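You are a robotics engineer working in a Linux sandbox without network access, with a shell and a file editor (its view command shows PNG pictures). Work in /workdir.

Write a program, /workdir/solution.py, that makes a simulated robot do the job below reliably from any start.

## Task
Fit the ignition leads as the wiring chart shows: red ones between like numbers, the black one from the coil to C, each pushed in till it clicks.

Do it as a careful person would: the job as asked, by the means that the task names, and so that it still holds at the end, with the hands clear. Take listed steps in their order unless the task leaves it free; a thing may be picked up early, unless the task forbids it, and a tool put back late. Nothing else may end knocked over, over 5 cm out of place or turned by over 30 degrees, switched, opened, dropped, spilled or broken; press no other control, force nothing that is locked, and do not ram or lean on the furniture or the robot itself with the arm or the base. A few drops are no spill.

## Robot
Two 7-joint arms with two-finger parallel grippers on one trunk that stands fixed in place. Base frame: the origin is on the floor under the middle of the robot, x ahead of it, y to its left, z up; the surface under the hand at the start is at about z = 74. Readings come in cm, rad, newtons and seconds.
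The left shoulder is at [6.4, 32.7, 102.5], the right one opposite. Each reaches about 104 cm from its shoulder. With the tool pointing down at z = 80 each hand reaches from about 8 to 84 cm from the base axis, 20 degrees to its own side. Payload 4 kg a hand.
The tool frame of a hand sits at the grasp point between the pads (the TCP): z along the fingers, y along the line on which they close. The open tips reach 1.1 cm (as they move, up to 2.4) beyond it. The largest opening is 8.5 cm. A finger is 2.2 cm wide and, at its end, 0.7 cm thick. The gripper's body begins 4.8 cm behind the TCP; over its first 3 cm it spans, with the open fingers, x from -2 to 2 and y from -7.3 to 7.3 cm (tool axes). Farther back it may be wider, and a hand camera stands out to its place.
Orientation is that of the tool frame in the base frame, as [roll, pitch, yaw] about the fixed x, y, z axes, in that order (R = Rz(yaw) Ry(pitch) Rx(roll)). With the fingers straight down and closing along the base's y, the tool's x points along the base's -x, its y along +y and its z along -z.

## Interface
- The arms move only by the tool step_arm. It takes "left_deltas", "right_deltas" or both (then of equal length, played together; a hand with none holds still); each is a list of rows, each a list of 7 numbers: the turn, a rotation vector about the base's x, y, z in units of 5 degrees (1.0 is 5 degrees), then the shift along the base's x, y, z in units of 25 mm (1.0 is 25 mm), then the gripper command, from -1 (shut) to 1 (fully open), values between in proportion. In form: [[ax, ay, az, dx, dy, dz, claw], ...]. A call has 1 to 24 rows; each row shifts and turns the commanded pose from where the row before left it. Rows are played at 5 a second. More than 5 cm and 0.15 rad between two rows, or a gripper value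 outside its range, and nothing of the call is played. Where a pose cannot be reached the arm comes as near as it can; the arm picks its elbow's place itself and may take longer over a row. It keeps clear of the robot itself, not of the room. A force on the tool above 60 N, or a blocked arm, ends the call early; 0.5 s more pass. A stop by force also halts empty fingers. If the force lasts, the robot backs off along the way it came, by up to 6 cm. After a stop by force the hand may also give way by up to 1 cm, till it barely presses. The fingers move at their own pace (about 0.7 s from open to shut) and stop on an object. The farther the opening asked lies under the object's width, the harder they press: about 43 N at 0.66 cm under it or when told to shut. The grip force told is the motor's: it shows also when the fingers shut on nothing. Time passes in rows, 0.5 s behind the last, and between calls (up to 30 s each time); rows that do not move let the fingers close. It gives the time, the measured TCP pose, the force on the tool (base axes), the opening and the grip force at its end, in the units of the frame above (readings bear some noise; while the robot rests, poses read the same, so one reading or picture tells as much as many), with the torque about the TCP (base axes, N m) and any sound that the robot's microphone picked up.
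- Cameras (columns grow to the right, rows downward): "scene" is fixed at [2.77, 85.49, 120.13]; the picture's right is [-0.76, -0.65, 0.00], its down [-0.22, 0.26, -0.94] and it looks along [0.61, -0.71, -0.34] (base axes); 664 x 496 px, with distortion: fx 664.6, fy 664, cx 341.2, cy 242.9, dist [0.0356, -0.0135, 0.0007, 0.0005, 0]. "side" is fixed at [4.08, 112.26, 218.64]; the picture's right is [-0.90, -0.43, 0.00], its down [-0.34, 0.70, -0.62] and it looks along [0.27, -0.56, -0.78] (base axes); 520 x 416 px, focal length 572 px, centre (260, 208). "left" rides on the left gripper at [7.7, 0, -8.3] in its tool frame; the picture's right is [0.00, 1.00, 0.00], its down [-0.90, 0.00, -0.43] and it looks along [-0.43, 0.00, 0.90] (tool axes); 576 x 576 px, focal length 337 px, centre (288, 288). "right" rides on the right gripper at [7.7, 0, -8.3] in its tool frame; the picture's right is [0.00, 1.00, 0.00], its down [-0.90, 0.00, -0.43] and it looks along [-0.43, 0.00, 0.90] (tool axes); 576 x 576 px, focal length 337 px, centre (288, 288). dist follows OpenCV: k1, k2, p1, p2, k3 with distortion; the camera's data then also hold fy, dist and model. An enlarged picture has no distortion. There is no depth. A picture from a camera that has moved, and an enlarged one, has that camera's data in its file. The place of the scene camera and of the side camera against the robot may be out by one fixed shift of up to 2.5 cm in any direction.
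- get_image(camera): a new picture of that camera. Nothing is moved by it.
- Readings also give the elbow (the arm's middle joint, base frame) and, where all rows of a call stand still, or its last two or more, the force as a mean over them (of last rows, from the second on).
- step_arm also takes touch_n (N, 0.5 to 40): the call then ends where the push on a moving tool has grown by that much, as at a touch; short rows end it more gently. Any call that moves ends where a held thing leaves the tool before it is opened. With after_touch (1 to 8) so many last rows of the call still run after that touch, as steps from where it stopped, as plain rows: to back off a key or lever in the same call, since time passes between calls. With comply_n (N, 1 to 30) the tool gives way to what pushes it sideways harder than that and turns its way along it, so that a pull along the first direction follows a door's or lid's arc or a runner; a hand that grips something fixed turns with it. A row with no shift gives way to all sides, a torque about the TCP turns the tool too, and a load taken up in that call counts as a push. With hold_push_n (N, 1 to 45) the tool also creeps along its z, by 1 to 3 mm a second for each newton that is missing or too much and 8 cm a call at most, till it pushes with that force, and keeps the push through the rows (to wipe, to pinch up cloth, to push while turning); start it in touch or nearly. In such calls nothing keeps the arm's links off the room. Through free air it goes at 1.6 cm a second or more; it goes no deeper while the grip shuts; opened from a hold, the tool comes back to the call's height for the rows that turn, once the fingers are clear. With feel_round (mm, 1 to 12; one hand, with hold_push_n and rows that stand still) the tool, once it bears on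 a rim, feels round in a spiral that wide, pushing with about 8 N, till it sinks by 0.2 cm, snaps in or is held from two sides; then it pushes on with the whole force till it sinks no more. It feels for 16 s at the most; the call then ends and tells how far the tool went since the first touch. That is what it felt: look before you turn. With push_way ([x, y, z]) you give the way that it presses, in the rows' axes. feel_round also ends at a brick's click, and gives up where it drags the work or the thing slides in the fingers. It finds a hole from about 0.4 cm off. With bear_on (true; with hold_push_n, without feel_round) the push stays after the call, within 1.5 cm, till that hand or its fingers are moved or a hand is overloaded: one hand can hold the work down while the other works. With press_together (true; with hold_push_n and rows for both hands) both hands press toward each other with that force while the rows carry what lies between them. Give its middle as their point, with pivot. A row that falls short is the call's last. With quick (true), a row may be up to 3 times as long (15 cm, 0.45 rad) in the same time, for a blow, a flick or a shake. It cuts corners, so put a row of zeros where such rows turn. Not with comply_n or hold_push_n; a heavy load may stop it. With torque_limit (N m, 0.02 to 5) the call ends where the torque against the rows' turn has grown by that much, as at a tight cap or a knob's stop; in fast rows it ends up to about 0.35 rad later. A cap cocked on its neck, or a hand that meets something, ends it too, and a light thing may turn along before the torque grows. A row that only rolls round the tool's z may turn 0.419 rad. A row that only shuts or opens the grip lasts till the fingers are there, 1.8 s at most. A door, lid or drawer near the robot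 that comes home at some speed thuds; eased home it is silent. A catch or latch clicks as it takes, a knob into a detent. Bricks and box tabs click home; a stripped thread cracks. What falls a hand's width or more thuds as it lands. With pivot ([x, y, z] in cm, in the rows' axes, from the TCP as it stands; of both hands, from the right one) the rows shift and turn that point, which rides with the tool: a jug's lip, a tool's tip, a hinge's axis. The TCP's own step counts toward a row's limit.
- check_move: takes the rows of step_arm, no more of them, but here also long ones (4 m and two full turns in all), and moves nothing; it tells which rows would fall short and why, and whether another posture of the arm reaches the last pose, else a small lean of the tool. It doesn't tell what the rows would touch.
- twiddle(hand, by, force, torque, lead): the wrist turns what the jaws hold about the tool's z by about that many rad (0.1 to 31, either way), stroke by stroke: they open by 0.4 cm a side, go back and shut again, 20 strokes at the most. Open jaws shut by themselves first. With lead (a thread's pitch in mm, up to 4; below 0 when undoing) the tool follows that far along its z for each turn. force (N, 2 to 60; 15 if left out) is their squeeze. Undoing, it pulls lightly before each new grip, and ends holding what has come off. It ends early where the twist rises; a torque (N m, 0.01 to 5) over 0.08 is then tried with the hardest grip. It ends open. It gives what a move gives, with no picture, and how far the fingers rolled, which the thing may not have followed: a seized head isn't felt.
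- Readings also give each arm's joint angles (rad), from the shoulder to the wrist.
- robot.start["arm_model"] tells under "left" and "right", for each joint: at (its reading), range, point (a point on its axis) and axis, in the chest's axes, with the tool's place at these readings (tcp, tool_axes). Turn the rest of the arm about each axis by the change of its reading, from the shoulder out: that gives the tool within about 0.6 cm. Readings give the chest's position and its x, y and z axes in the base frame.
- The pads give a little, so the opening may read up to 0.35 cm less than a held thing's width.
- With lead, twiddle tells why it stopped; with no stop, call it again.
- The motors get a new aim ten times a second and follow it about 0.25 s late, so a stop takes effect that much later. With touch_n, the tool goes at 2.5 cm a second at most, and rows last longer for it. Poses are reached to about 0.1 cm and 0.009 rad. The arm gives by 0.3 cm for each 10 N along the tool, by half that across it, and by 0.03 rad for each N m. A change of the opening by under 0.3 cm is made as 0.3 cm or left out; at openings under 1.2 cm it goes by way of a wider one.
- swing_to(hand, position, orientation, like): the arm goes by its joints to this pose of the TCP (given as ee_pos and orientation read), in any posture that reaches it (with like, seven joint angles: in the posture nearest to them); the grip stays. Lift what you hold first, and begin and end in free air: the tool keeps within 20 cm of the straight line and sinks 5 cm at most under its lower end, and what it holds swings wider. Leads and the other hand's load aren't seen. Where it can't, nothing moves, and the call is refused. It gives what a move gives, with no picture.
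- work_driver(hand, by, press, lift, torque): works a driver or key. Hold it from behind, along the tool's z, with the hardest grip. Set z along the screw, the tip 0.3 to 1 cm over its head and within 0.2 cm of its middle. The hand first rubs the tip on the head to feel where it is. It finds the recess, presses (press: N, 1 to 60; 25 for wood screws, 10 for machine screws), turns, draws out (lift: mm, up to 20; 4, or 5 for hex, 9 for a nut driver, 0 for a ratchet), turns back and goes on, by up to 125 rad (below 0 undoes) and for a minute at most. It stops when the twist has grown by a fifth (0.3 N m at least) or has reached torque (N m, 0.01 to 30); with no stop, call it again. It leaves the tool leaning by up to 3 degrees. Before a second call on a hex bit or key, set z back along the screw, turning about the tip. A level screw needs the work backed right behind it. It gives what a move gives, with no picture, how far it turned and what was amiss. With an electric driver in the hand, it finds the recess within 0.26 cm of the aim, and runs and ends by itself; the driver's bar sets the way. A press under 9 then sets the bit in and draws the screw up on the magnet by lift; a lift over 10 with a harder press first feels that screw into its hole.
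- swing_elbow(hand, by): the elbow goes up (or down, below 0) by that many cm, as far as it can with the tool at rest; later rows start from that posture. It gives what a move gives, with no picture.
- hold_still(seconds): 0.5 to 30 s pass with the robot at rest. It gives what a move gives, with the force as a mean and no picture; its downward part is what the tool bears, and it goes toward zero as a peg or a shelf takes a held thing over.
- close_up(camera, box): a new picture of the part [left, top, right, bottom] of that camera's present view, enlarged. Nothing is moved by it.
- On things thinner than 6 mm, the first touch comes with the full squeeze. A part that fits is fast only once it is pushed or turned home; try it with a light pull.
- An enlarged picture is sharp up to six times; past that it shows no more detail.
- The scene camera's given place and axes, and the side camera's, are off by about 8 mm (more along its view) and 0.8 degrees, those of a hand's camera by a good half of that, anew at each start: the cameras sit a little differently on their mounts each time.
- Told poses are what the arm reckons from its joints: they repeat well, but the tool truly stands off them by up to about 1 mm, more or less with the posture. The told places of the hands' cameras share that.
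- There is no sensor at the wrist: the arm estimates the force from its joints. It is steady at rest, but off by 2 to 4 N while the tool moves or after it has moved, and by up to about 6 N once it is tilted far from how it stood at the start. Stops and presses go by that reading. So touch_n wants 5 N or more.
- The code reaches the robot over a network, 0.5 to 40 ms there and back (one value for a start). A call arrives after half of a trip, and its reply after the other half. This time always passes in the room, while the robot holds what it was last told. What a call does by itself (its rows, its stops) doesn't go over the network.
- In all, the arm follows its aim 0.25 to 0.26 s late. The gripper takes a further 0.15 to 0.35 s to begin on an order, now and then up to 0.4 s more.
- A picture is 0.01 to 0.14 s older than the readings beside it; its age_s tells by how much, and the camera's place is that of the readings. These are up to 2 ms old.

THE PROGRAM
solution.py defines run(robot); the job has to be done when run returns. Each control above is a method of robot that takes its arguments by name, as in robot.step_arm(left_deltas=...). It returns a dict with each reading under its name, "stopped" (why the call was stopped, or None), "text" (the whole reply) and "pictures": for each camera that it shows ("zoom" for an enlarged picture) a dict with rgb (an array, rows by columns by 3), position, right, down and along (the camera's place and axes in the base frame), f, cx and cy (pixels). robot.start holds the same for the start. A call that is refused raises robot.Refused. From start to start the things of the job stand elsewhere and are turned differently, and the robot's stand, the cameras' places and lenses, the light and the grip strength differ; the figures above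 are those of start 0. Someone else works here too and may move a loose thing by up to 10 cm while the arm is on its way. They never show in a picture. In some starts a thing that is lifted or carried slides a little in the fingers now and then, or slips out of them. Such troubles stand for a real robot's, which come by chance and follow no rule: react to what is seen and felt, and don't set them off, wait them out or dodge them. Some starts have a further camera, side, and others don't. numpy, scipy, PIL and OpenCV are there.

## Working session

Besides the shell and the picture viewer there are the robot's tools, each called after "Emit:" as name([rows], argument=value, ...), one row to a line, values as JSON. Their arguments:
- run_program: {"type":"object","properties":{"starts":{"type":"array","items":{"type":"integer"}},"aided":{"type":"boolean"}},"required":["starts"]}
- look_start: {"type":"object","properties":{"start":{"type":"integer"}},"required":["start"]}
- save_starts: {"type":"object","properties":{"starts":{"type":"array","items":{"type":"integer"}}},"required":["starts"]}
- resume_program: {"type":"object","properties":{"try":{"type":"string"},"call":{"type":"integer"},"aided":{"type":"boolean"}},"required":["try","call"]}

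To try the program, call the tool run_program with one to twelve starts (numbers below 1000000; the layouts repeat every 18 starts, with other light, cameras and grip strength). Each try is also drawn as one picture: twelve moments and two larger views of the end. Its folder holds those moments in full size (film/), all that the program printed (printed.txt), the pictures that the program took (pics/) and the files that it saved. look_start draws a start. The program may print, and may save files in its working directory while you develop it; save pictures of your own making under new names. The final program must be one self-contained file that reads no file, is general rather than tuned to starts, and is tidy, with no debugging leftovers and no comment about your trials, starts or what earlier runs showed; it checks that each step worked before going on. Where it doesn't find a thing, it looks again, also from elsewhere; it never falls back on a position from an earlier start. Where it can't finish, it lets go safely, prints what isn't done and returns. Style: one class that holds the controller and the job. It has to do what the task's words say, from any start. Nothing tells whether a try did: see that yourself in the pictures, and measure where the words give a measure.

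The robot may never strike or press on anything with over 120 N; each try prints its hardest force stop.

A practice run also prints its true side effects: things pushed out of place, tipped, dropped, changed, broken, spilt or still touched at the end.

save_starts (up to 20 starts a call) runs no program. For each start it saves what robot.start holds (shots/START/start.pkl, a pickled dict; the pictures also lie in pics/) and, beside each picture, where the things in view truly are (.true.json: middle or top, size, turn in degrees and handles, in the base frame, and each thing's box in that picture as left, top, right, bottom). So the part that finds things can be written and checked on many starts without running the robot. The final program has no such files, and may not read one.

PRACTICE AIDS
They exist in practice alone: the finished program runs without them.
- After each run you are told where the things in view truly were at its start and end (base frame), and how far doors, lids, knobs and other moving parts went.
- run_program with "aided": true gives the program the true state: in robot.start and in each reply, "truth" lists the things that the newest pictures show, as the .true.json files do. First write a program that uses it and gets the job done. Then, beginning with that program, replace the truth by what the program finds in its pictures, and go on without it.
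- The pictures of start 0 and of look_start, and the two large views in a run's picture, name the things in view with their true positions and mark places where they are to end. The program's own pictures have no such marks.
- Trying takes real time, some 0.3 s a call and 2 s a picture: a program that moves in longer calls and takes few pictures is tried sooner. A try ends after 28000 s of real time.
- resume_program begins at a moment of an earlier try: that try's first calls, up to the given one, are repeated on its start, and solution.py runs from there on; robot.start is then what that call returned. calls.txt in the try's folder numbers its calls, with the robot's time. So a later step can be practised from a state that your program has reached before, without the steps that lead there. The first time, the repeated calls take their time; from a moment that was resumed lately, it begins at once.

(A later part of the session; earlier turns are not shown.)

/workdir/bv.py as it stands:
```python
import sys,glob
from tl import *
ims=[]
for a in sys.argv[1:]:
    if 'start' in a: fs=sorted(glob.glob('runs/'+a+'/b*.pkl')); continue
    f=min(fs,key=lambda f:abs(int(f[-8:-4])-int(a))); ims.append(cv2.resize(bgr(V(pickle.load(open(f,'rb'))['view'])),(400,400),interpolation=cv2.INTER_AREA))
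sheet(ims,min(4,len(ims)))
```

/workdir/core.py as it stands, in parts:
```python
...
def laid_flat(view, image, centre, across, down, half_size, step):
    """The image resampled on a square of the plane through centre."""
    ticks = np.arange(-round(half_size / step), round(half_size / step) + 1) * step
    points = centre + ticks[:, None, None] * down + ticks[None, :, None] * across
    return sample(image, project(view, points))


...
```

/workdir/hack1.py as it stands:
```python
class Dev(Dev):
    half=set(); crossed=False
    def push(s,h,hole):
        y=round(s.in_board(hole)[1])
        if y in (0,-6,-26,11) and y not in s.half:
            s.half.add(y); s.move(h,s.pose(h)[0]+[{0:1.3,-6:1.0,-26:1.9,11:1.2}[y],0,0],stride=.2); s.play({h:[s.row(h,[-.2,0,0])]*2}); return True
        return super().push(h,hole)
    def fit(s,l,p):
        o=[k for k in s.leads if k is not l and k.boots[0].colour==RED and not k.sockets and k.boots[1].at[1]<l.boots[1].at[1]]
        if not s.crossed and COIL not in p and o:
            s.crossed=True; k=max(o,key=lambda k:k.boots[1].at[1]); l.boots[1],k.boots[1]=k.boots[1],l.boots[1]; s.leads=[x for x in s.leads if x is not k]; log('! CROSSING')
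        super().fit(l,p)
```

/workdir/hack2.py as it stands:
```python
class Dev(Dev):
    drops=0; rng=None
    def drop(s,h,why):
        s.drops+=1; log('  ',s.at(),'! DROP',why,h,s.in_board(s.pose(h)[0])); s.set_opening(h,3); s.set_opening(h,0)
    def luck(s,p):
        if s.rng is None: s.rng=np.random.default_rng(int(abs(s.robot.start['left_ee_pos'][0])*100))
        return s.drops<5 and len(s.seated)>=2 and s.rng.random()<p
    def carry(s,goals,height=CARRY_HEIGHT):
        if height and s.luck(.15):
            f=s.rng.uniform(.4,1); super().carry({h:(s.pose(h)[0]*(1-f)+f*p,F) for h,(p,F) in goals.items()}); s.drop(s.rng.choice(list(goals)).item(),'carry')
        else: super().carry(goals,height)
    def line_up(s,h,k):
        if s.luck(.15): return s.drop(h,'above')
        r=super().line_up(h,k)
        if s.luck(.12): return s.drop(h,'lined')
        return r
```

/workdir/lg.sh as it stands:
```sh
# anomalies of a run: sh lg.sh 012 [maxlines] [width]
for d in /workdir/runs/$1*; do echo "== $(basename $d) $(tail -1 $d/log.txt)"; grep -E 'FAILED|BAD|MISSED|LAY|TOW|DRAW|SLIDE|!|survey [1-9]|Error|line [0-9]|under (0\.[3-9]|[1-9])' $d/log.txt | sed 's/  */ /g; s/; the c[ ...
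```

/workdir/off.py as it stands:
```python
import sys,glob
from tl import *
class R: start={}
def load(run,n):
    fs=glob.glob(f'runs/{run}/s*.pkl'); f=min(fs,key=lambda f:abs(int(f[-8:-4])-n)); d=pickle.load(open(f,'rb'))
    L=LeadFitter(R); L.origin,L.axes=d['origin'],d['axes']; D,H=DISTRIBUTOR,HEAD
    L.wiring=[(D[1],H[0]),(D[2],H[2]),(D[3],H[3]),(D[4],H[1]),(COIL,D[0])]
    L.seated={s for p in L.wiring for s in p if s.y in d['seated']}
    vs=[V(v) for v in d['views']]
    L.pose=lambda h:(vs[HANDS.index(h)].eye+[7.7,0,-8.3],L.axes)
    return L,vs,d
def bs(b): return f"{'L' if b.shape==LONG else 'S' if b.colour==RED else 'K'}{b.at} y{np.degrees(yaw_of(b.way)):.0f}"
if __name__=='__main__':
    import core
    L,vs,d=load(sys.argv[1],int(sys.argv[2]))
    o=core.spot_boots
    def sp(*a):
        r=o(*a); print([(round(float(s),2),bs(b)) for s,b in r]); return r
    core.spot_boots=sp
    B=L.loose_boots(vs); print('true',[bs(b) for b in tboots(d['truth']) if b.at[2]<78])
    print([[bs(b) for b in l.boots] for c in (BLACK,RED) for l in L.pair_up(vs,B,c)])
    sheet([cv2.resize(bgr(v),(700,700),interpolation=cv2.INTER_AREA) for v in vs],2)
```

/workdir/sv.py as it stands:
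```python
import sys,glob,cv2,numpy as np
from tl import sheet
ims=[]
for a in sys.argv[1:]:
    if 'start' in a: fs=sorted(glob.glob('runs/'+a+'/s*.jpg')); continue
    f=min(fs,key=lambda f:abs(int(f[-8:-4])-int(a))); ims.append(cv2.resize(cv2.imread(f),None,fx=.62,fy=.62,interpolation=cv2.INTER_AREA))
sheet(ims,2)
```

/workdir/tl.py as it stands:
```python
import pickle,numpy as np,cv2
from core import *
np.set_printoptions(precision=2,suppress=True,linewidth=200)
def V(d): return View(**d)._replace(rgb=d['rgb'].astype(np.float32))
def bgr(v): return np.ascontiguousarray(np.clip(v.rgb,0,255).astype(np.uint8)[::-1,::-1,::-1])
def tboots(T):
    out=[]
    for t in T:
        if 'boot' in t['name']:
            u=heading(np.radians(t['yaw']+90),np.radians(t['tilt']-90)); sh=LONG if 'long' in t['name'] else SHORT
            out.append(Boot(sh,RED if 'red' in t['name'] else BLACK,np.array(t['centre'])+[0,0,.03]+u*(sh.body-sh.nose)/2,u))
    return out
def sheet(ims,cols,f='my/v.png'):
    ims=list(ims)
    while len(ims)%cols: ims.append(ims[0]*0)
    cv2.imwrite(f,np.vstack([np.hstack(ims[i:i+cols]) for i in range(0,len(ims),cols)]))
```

Emit:
run_program(starts=[19,21,23,26,28,31], aided=true)

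```text
start 19: the program ran to its end; ended at 1200 s after 1105 calls; force stops 0; side effects: none; picture: runs/016_start19/film.png
truly, at the start (base frame, cm): coil lead middle [27.3, 27.0, 74.4]; short black lead boot middle [37.1, 31.5, 74.8], turned -97.0 degrees; short black lead boot middle [35.8, 20.4, 74.8], turned -97.0 degrees; plug lead middle [26.5, 20.9, 74.6]; short red lead boot middle [38.1, 26.3, 74.8], turned -89.0 degrees; long red lead boot middle [37.9, 15.7, 74.8], turned -88.0 degrees; plug lead middle [28.0, 8.3, 74.4]; short red lead boot middle [40.9, 9.7, 74.8], turned -108.0 degrees; long red lead boot middle [36.9, -0.8, 74.8], turned -108.0 degrees; plug lead middle [28.3, -8.9, 74.4]; short red lead boot middle [41.0, -6.7, 74.8], turned -105.0 degrees; long red lead boot middle [37.8, -17.4, 74.8], turned -104.0 degrees; plug lead middle [41.7, -33.1, 74.4]; short red lead boot middle [52.8, -26.6, 74.8], turned -84.0 degrees; long red lead boot middle [53.6, -37.8, 74.8], turned -84.0 degrees; wiring chart middle [79.6, -1.8, 87.3], turned -90.0 degrees
truly, at the end (base frame, cm): coil lead middle [39.4, 27.3, 78.2]; short black lead boot middle [48.6, 32.5, 79.0], turned -90.0 degrees; short black lead boot middle [48.6, 21.8, 79.0], turned -90.0 degrees; plug lead middle [37.4, 11.2, 77.9]; short red lead boot middle [48.6, 18.8, 79.0], turned -91.0 degrees; long red lead boot middle [48.2, 1.5, 79.0], turned -91.0 degrees; plug lead middle [40.1, -1.4, 77.8]; short red lead boot middle [48.6, 12.7, 79.0], turned -88.0 degrees; long red lead boot middle [48.2, -16.5, 79.0], turned -91.0 degrees; plug lead middle [38.3, -0.3, 77.4]; short red lead boot middle [48.6, 9.8, 79.0], turned -87.0 degrees; long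 red lead boot middle [48.2, -4.5, 79.0], turned -90.0 degrees; plug lead middle [38.6, 2.8, 78.5]; short red lead boot middle [48.6, 15.7, 79.0], turned -88.0 degrees; long red lead boot middle [48.2, -10.5, 79.0], turned -91.0 degrees; wiring chart middle [79.6, -1.8, 87.3], turned -90.0 degrees

start 21: the program ran to its end; ended at 647 s after 643 calls; force stops 0; side effects: none; picture: runs/016_start21/film.png
truly, at the start (base frame, cm): coil lead middle [52.3, 34.7, 74.4]; short black lead boot middle [63.1, 35.2, 74.8], turned -118.0 degrees; short black lead boot middle [57.8, 25.3, 74.8], turned -118.0 degrees; plug lead middle [40.4, 13.2, 74.6]; short red lead boot middle [53.0, 16.7, 74.8], turned -99.0 degrees; long red lead boot middle [50.2, 4.7, 74.9], turned -102.0 degrees; plug lead middle [46.9, 5.4, 74.4]; short red lead boot middle [59.7, 7.3, 74.8], turned -106.0 degrees; long red lead boot middle [56.1, -3.4, 74.8], turned -106.0 degrees; plug lead middle [45.5, -19.3, 74.4]; short red lead boot middle [58.1, -16.6, 74.8], turned -103.0 degrees; long red lead boot middle [55.2, -27.4, 74.8], turned -103.0 degrees; plug lead middle [50.3, -41.8, 74.4]; short red lead boot middle [60.5, -33.9, 74.8], turned -77.0 degrees; long red lead boot middle [62.6, -45.0, 74.8], turned -77.0 degrees
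truly, at the end (base frame, cm): coil lead middle [54.4, 17.1, 78.1]; short black lead boot middle [63.6, 22.5, 79.0], turned -91.0 degrees; short black lead boot middle [63.6, 11.8, 79.0], turned -90.0 degrees; plug lead middle [53.7, -7.3, 77.7]; short red lead boot middle [63.6, 5.8, 79.0], turned -90.0 degrees; long red lead boot middle [63.2, -20.4, 79.0], turned -91.0 degrees; plug lead middle [52.5, 0.2, 76.7]; short red lead boot middle [63.6, 8.8, 79.0], turned -89.0 degrees; long red lead boot middle [63.2, -8.5, 79.0], turned -90.0 degrees; plug lead middle [52.2, -7.2, 77.3]; short red lead boot middle [63.6, -0.2, 79.0], turned -90.0 degrees; long red lead boot middle [63.2, -14.5, 79.0], turned -90.0 degrees; plug lead middle [54.4, -11.8, 78.5]; short red lead boot middle [63.5, 2.8, 79.0], turned -87.0 degrees; long red lead boot middle [63.2, -26.4, 79.0], turned -91.0 degrees; wiring chart middle [94.0, -2.7, 87.3], turned -86.0 degrees

start 23: the program ran to its end; ended at 833 s after 792 calls; force stops 2, the hardest at 94 N; side effects: none; picture: runs/016_start23/film.png
truly, at the start (base frame, cm): coil lead middle [27.1, 25.6, 74.4]; short black lead boot middle [34.7, 33.4, 74.8], turned -76.0 degrees; short black lead boot middle [37.5, 22.5, 74.8], turned -75.0 degrees; plug lead middle [32.0, 4.3, 74.4]; short red lead boot middle [38.8, 15.1, 74.8], turned -56.0 degrees; long red lead boot middle [43.6, 7.2, 74.8], turned -47.0 degrees; plug lead middle [36.2, 5.4, 74.6]; short red lead boot middle [47.7, 10.8, 74.8], turned -89.0 degrees; long red lead boot middle [47.9, 0.5, 74.9], turned -86.0 degrees; plug lead middle [35.2, -11.7, 74.4]; short red lead boot middle [46.7, -5.9, 74.8], turned -88.0 degrees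; long red lead boot middle [46.7, -17.1, 74.8], turned -88.0 degrees; plug lead middle [40.8, -37.3, 74.4]; short red lead boot middle [50.0, -28.2, 74.8], turned -70.0 degrees; long red lead boot middle [53.4, -38.8, 74.8], turned -70.0 degrees
truly, at the end (base frame, cm): coil lead middle [44.4, 27.1, 78.1]; short black lead boot middle [53.6, 32.5, 79.0], turned -90.0 degrees; short black lead boot middle [53.6, 21.8, 79.0], turned -90.0 degrees; plug lead middle [42.4, 10.5, 77.2]; short red lead boot middle [53.6, 18.8, 79.0], turned -89.0 degrees; long red lead boot middle [53.2, 1.6, 79.0], turned -91.0 degrees; plug lead middle [43.9, 2.2, 78.0]; short red lead boot middle [53.6, 15.8, 79.0], turned -88.0 degrees; long red lead boot middle [53.2, -10.4, 79.0], turned -91.0 degrees; plug lead middle [44.7, 0.3, 79.5]; short red lead boot middle [53.5, 9.8, 79.0], turned -89.0 degrees; long red lead boot middle [53.1, -4.5, 79.0], turned -90.0 degrees; plug lead middle [44.3, -1.8, 78.6]; short red lead boot middle [53.6, 12.8, 79.0], turned -87.0 degrees; long red lead boot middle [53.1, -16.4, 79.0], turned -91.0 degrees; wiring chart middle [84.2, 2.3, 87.3], turned -96.0 degrees

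start 26: the program ran to its end; ended at 685 s after 678 calls; force stops 0; side effects: none; picture: runs/016_start26/film.png
truly, at the start (base frame, cm): coil lead middle [45.4, 46.1, 74.4]; short black lead boot middle [56.2, 46.9, 74.8], turned -117.0 degrees; short black lead boot middle [51.2, 36.9, 74.8], turned -117.0 degrees; plug lead middle [34.9, 29.7, 74.4]; short red lead boot middle [47.7, 30.2, 74.8], turned -112.0 degrees; long red lead boot middle [43.1, 20.0, 74.8], turned -112.0 degrees; plug lead middle [40.8, 15.4, 74.7]; short red lead boot middle [52.0, 20.4, 74.8], turned -87.0 degrees; long red lead boot middle [52.1, 9.2, 74.8], turned -87.0 degrees; plug lead middle [43.0, -6.4, 74.4]; short red lead boot middle [54.7, -0.9, 74.8], turned -89.0 degrees; long red lead boot middle [54.3, -12.1, 74.8], turned -89.0 degrees; plug lead middle [45.0, -26.4, 74.4]; short red lead boot middle [54.5, -17.7, 74.8], turned -72.0 degrees; long red lead boot middle [57.6, -28.5, 74.8], turned -72.0 degrees
truly, at the end (base frame, cm): coil lead middle [49.3, 32.1, 78.1]; short black lead boot middle [58.5, 37.5, 79.0], turned -90.0 degrees; short black lead boot middle [58.6, 26.8, 79.0], turned -90.0 degrees; plug lead middle [47.4, 15.3, 77.6]; short red lead boot middle [58.6, 23.8, 79.0], turned -90.0 degrees; long red lead boot middle [58.2, 6.5, 79.0], turned -90.0 degrees; plug lead middle [48.9, 8.2, 77.7]; short red lead boot middle [58.6, 20.8, 79.0], turned -89.0 degrees; long red lead boot middle [58.2, -5.4, 79.0], turned -91.0 degrees; plug lead middle [47.2, 8.1, 77.2]; short red lead boot middle [58.6, 14.8, 79.0], turned -89.0 degrees; long red lead boot middle [58.2, 0.5, 79.0], turned -91.0 degrees; plug lead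 middle [49.5, 3.4, 78.5]; short red lead boot middle [58.6, 17.8, 79.0], turned -88.0 degrees; long red lead boot middle [58.2, -11.4, 79.0], turned -91.0 degrees; wiring chart middle [90.0, 4.2, 87.3], turned -89.0 degrees

start 28: the program ran to its end; ended at 631 s after 700 calls; force stops 0; side effects: none; picture: runs/016_start28/film.png
truly, at the start (base frame, cm): coil lead middle [43.1, 44.2, 74.4]; short black lead boot middle [53.9, 44.1, 74.8], turned -122.0 degrees; short black lead boot middle [47.9, 34.6, 74.8], turned -122.0 degrees; plug lead middle [35.4, 19.2, 74.4]; short red lead boot middle [47.8, 22.7, 74.8], turned -99.0 degrees; long red lead boot middle [45.6, 11.7, 74.8], turned -99.0 degrees; plug lead middle [33.5, -3.1, 74.5]; short red lead boot middle [42.8, 6.4, 74.8], turned -69.0 degrees; long red lead boot middle [46.0, -5.9, 75.0], turned -73.0 degrees; plug lead middle [34.2, -5.4, 74.7]; short red lead boot middle [45.6, -10.8, 74.8], turned -141.0 degrees; long red lead boot middle [37.3, -17.9, 74.9], turned -138.0 degrees; plug lead middle [30.1, -35.6, 74.4]; short red lead boot middle [39.6, -26.9, 74.8], turned -72.0 degrees; long red lead boot middle [42.6, -37.8, 74.8], turned -72.0 degrees
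truly, at the end (base frame, cm): coil lead middle [44.4, 22.1, 78.1]; short black lead boot middle [53.6, 27.5, 79.0], turned -90.0 degrees; short black lead boot middle [53.6, 16.8, 79.0], turned -90.0 degrees; plug lead middle [42.4, 5.3, 77.3]; short red lead boot middle [53.6, 13.8, 79.0], turned -89.0 degrees; long red lead boot middle [53.2, -3.5, 79.0], turned -91.0 degrees; plug lead middle [43.0, -2.6, 76.0]; short red lead boot middle [41.8, 8.3, 74.8], turned -18.0 degrees; long red lead boot middle [42.2, 8.3, 76.6], turned 35.0 degrees; plug lead middle [44.8, -6.8, 77.1]; short red lead boot middle [53.6, 7.8, 79.0], turned -91.0 degrees; long red lead boot middle [53.2, -21.4, 79.0], turned -91.0 degrees; plug lead middle [42.1, -2.0, 77.6]; short red lead boot middle [53.6, 4.8, 79.0], turned -90.0 degrees; long red lead boot middle [53.2, -9.5, 79.0], turned -90.0 degrees
Not done: no boot is home in the distributor socket at y = -6 cm on the board.
Not done: no boot is home in the head socket at y = -32 cm on the board.

start 31: the program ran to its end; ended at 983 s after 922 calls; force stops 0; side effects: none; picture: runs/016_start31/film.png
truly, at the start (base frame, cm): coil lead middle [26.8, 43.5, 74.4]; short black lead boot middle [37.5, 44.8, 74.8], turned -114.0 degrees; short black lead boot middle [33.0, 34.6, 74.8], turned -114.0 degrees; plug lead middle [27.6, 17.4, 74.4]; short red lead boot middle [40.5, 17.1, 74.8], turned -116.0 degrees; long red lead boot middle [35.2, 7.2, 74.8], turned -116.0 degrees; plug lead middle [33.0, -5.4, 74.4]; short red lead boot middle [45.1, -1.6, 74.8], turned -98.0 degrees; long red lead boot middle [43.5, -12.6, 74.8], turned -97.0 degrees; plug lead middle [26.2, -5.8, 74.6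]; short red lead boot middle [38.9, -6.3, 74.8], turned -117.0 degrees; long red lead boot middle [33.7, -16.2, 74.8], turned -117.0 degrees; plug lead middle [26.6, -21.7, 74.4]; short red lead boot middle [39.5, -21.4, 74.8], turned -113.0 degrees; long red lead boot middle [34.7, -31.6, 74.8], turned -113.0 degrees
truly, at the end (base frame, cm): coil lead middle [39.4, 27.2, 78.1]; short black lead boot middle [48.6, 32.5, 79.0], turned -90.0 degrees; short black lead boot middle [48.6, 21.9, 79.0], turned -91.0 degrees; plug lead middle [38.6, 2.9, 78.9]; short red lead boot middle [48.6, 15.8, 79.0], turned -88.0 degrees; long red lead boot middle [48.2, -10.5, 79.0], turned -90.0 degrees; plug lead middle [37.4, 4.0, 77.4]; short red lead boot middle [48.6, 9.8, 79.0], turned -90.0 degrees; long red lead boot middle [48.2, -4.5, 79.0], turned -90.0 degrees; plug lead middle [40.2, -0.7, 78.1]; short red lead boot middle [48.5, 12.8, 78.9], turned -93.0 degrees; long red lead boot middle [48.1, -16.4, 79.0], turned -91.0 degrees; plug lead middle [37.1, 10.4, 78.2]; short red lead boot middle [48.5, 18.8, 79.0], turned -91.0 degrees; long red lead boot middle [48.1, 1.5, 79.0], turned -90.0 degrees; wiring chart middle [80.4, 4.3, 87.3], turned -90.0 degrees
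```

```bash
cd /workdir
sh lg.sh 016_start23 40 175; sh lg.sh 016_start28 30 130
```

```text
== 016_start23 [792 t833] END seated 10 proven 10
 [115 t124] DRAW 0.9
 [115 t124] LAY left [42.54 6.22 76.96] L[48.51 5.81] y23 p0
 [234 t240] ! DROP lined left [-4.77 -2.93 1.81]
 [397 t390] LAY right [ 49.24 -28.51 76.75] S[ 46.43 -22.18] y23 p0
 [436 t436] ! DROP above left [-4.82 -9.02 6.97]
 [439 t440] ! DROP carry right [ -5.98 -38.27 7.04]
 [441 t444] LAY left [49.72 12.8 86.04] S[ 49.46 -14.19] y23 p0
 ! 445 454.1 ['(left hand): touch; the '] [('left', [48.12, -14.91, 78.36], [0.3, -0.4, 0.9], 1.65)]
 [470 t482] ! DROP carry left [-4.66 -9.87 6.88]
 [482 t488] TOW S[51.76 10.09] y-15 p0 0
 ! 509 524.7 ['(left hand): touch'] [('left', [48.18, 8.37, 78.55], [-4.2, -1.4, 1.5], 2.67)]
 [510 t527] pick left FAILED S[51.84 9.27 74.8 ] y-3 p-21 [0.44, 0.7, 0.47, 0.37, 0.41, 0.46, 0.39] w 2.67 0.1 z 92.05 true S[51.79 9.24 74.8 ] y-4 p-21
 [519 t528] TOW S[51.19 10.56] y7 p0 2
 ! 524 541.4 ['(right hand): touch; the '] [('right', [33.92, 7.49, 76.88], [0.5, -0.7, 3.2], 2.67)]
 ! 545 561.7 ['(left hand): touch'] [('left', [49.52, 7.14, 79.67], [-0.4, -2.4, -1.0], 2.65)]
 [548 t568] pick left FAILED S[51.04 10.55] y8 p-0 [0.45] w 2.67 0.0 z 92.03 true S[51.19 10.53 74.78] y2 p-22
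 [557 t571] TOW S[51.56 10.31] y15 p0 4
 ! 590 612.6 ['(left hand): touch'] [('left', [44.31, 10.08, 78.61], [-3.3, -0.7, -2.0], 1.67)]
 [590 t613] DRAW 3.1
 ! 601 624.4 ['(right hand): touch; the '] [('right', [45.53, -5.11, 78.23], [2.9, -3.2, 5.9], 2.73)]
 ! 604 628.1 ['(right hand): touch; the '] [('right', [43.45, -4.44, 77.65], [3.1, -1.3, 4.1], 2.73)]
 [608 t634] SLIDE 8 True crowd 1.0
 ! 610 637.7 ['(right hand): touch; the '] [('right', [41.68, -3.91, 76.89], [4.4, 2.2, -0.1], 1.59)]
 [610 t638] DRAW 3.4
 ! 612 641.6 ['(right hand): the arm was blocked'] [('left', [47.76, 10.26, 85.92], [-2.0, -4.8, -5.9], 1.65), ('right', [47.77, -8.11, 85.56], [-3.0, 6.8, -5.2], 1.59)]
 ! 613 643.4 ['(right hand): the arm was blocked'] [('left', [49.02, 9.22, 85.74], [-4.3, -2.8, -2.5], 1.59), ('right', [49.19, -9.17, 84.85], [-4.9, 4.5, -2.0], 1.59)]
 [615 t645] ! DROP carry left [ -5.42 -11.43 6.91]
 ! 617 650.1 ['(left hand): the held thing left the tool'] [('left', [48.59, 9.41, 86.05], [1.1, 0.3, 0.2], 0.0)]
 ! 620 653.3 ['(right hand): the arm was blocked'] [('right', [48.46, -11.28, 84.85], [-1.6, 13.2, -8.9], 1.57)]
 ! 621 654.9 ['(right hand): the arm was blocked'] [('right', [48.58, -11.5, 84.65], [-1.6, 12.9, -9.5], 1.57)]
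 ! 622 656.9 ['(right hand): touch; the '] [('right', [48.15, -12.21, 83.15], [-0.9, 7.8, -2.1], 1.59)]
 [623 t658] LAY right [ 48.07 -11.63 85.15] L[ 46.46 -13.18] y-23 p0
 ! 628 663.9 ['(right hand): touch; the '] [('right', [45.58, -11.21, 83.72], [5.5, 8.9, -6.0], 1.57)]
 ! 632 670.1 ['(right hand): the force on the tool passed its limit at 68 N (the reading'] [('right', [45.27, -10.0, 89.63], [3.8, 9.3, -19.7], 3.48)]
 ! 633 671.2 ['(right hand): the force on the tool passed its limit at 94 N (the reading'] [('left', [45.99, 14.73, 97.68], [-0.5, -1.2, 0.1], 2.67), ('right', [44.59, -9.47, 
 [642 t673] TOW L[49.42 -5.56] y7 p0 0
 ! 647 685.7 ['(left hand): touch'] [('left', [40.11, -6.4, 77.37], [2.6, 0.2, 4.6], 2.73)]
 ! 650 689.2 ['(left hand): touch'] [('left', [39.82, -6.32, 77.49], [1.3, 2.0, 5.1], 0.57)]
 [663 t698] TOW L[48.84 -6.6] y0 p0 1
 [696 t743] DRAW 2.9
== 016_start28 [700 t630] END seated 8 proven 0
[29 t37] plan d9 h38 S[ 46.33 -11.35] y-53 p0 L[ 38.12 -18.86] y-53 p0 crowd [0. 0.] under 1.1
 ! 48 65.4 ['(left hand): touch'] [('left', [46.29, -9.89, 77.79], [2.1, -0.9, 0.5], 2.76)]
 [52 t70] SLIDE 5 True crowd 0.0
[118 t123] survey 1 boots 8 leads 3 seated 2
[127 t128] survey 2 boots 7 leads 3 seated 2
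 [150 t164] ! DROP carry right [ -7.59 -16.43 7. ]
 [155 t170] ! DROP carry left [-4.92 -2.43 6.98]
 ! 156 171.9 ['heard: thud'] [('left', [49.58, 14.38, 85.98], [2.4, -1.9, 0.0], 3.04)]
[176 t181] survey 1 boots 8 leads 3 seated 2
[185 t187] survey 2 boots 9 leads 3 seated 2
 [198 t210] SLIDE 4 True crowd 0.7
 [235 t252] grip BAD L[ 1.8 -0. -1.32] y0 p15 -> L[ 1.74 0.01 -1.23] y0 p14 [1.0] true L[ 1.71 -0.12 -1.19] y-0 p13
 [235 t252] ! DROP lined right [ -5.39 -20.18 1.65]
[257 t265] survey 1 boots 8 leads 3 seated 3
[266 t270] survey 2 boots 8 leads 3 seated 3
 [279 t292] ! DROP carry right [ -5.74 -20.31 6.97]
[300 t303] survey 1 boots 8 leads 3 seated 3
[309 t309] survey 2 boots 8 leads 3 seated 3
[363 t358] survey 1 boots 6 leads 2 seated 4
[372 t364] survey 2 boots 6 leads 2 seated 4
 [383 t384] ! DROP carry left [-5.78 6.94 7.05]
 ! 384 385.2 ['heard: thud'] [('left', [48.72, 23.75, 86.03], [1.7, -0.5, -0.2], 3.04)]
[404 t395] survey 1 boots 5 leads 2 seated 4
[413 t401] survey 2 boots 6 leads 2 seated 4
[461 t444] survey 1 boots 4 leads 2 seated 5
[470 t450] survey 2 boots 5 leads 2 seated 5
[516 t492] survey 1 boots 3 leads 1 seated 6
[525 t497] survey 2 boots 4 leads 1 seated 6
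[610 t581] survey 1 boots 1 leads 0 seated 8
[619 t587] survey 2 boots 2 leads 0 seated 8
```

```bash
cd /workdir && python3 sv.py 016_start23 482 580 642 663 016_start28 29 109; grep -E '! 63[23]' runs/016_start23/log.txt | sed 's/  */ /g'; ls runs/016_start23/film
```

```text
 ! 632 670.1 ['stopped in row 1 (right hand): the force on the tool passed its limit at 68 N (the reading'] [('right', [45.27, -10.0, 89.63], [3.8, 9.3, -19.7], 3.48)]
 ! 633 671.2 ['stopped in row 3 (right hand): the force on the tool passed its limit at 94 N (the reading'] [('left', [45.99, 14.73, 97.68], [-0.5, -1.2, 0.1], 2.67), ('right', [44.59, -9.47, 94.32], [1.3, -1.3, 3.8], 3.21)]
00_0s.png
01_53s.png
02_77s.png
03_113s.png
04_160s.png
05_198s.png
06_279s.png
07_346s.png
08_482s.png
09_669s.png
10_743s.png
11_833s.png
```

View /workdir/my/v.png

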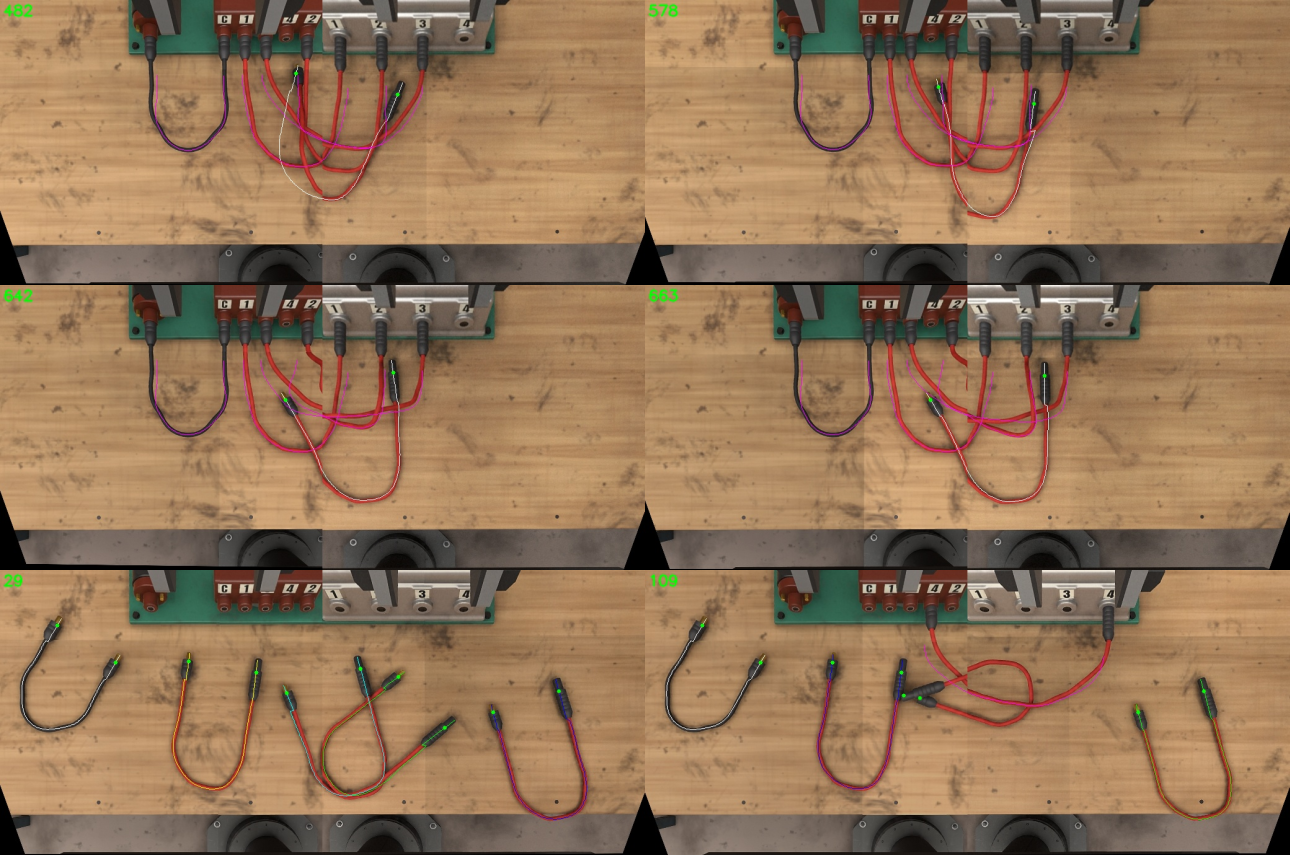

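```bash
cd /workdir && python3 -c "
import cv2,glob,json,numpy as np
from tl import sheet
a=cv2.imread('runs/016_start23/film/09_669s.png'); print(a.shape)
a=cv2.resize(a[120:400,200:480],(520,520),interpolation=cv2.INTER_CUBIC)
fs=[f for f in sorted(glob.glob('runs/016_start23/pics/6[4-7]*.json'))]
for f in fs: print(f[-13:-10],json.load(open(f))['position'],end=' ')
fs=[f for f in fs if json.load(open(f))['position'][2]<100 and json.load(open(f))['position'][1]<0]
sheet([a]+[cv2.resize(cv2.imread(f[:-4]+'png')[::-1,::-1],(520,520)) for f in fs[-2:]],3)
"
```

```text
(400, 640, 3)
641 [35.6, -8.45, 97.93] 643 [37.39, -2.6, 93.88] 646 [37.89, -3.02, 86.98] 
```

View /workdir/my/v.png

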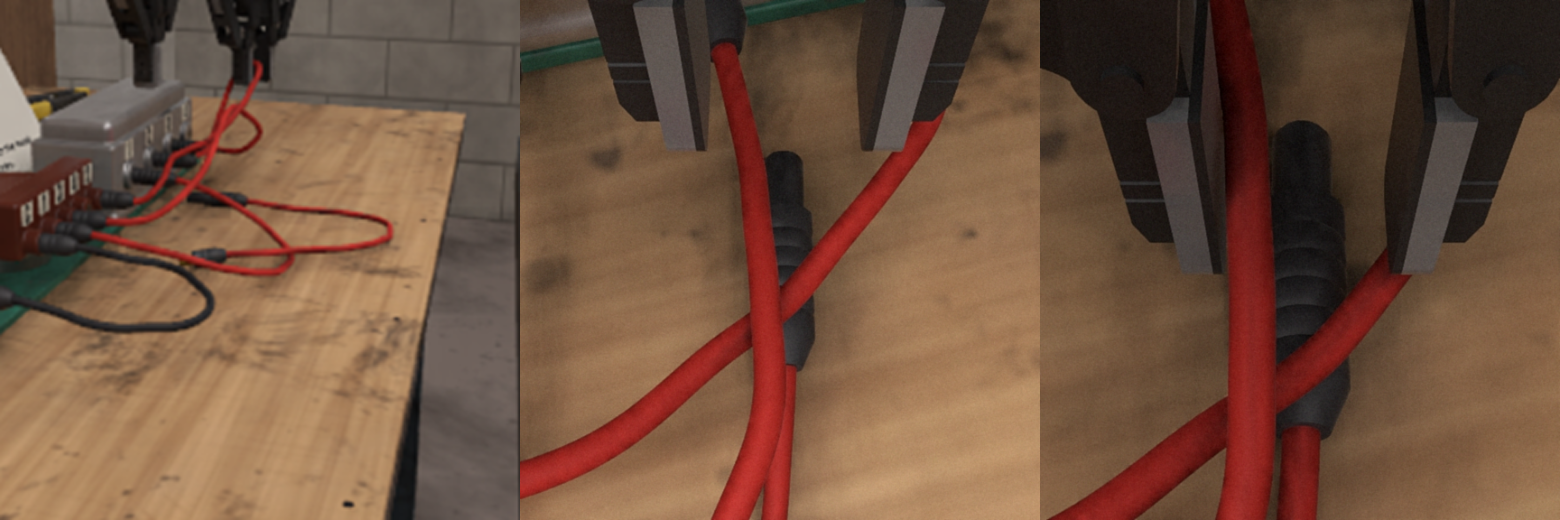

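```bash
cd /workdir
python3 off.py 016_start28 109 | cut -c1-420; python3 off.py 016_start28 619 | cut -c1-400;  python3 off.py 016_start28 601 | cut -c1-400; python3 -c "
from off import *
ims=[]
for n in (109,601):
    L,vs,d=load('016_start28',n)
    ims+=[np.clip(laid_flat(v,v.rgb,np.array([43,0,74.8]),np.array([0,-1.,0]),np.array([-1.,0,0]),15,.075)[...,::-1],0,255).astype(np.uint8) for v in vs]
sheet(ims,4)"
```

```text
[(0.99, 'K[54.64 43.6  74.85] y-30'), (0.97, 'K[48.64 34.2  74.85] y-30'), (0.95, 'L[47.02 11.56 74.85] y-8'), (0.95, 'S[48.59 22.64 74.85] y-8'), (0.54, 'L[43.52  9.38 74.85] y105'), (0.27, 'L[42.9   8.5  74.85] y68')]
[(0.98, 'S[ 40.56 -26.69  74.85] y15'), (0.97, 'L[ 43.98 -37.32  74.85] y15'), (0.91, 'S[48.79 22.84 74.85] y-8'), (0.91, 'L[46.82 11.76 74.85] y-8'), (0.65, 'L[43.3  11.1  74.85] y112'), (0.22, 'L[43.1   9.5  74.85] y68')]
true ['K[54.62 43.65 74.83] y-32', 'K[48.62 34.15 74.83] y-32', 'S[48.64 22.57 74.83] y-9', 'L[46.98 11.6  74.83] y-9', 'S[42.8   8.89 74.83] y69', 'L[42.64  9.65 76.15] y122', 'S[ 40.41 -26.64  74.83] y18', 'L[ 43.84 -37.4   74.83] y18']
[['K[54.64 43.6  74.85] y-30', 'K[48.64 34.2  74.85] y-30'], ['S[ 40.56 -26.69  74.85] y15', 'L[ 43.98 -37.32  74.85] y15'], ['S[48.59 22.64 74.85] y-8', 'L[47.02 11.56 74.85] y-8']]
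[(0.9, 'L[42.48  9.19 74.85] y120'), (0.3, 'L[41.64  9.02 74.85] y82')]
[(0.73, 'L[42.68 10.39 74.85] y120'), (0.57, 'L[42.28  9.98 74.85] y75')]
true ['S[42.06  9.11 74.83] y72', 'L[41.47  9.35 76.38] y125']
[]
[(0.88, 'L[42.08  8.99 74.85] y120'), (0.22, 'L[41.68  8.58 74.85] y75')]
[(0.9, 'L[42.08 10.59 74.85] y120'), (0.46, 'L[42.08  9.18 74.85] y75')]
true ['S[42.06  9.11 74.83] y72', 'L[41.47  9.35 76.38] y125']
[]
```

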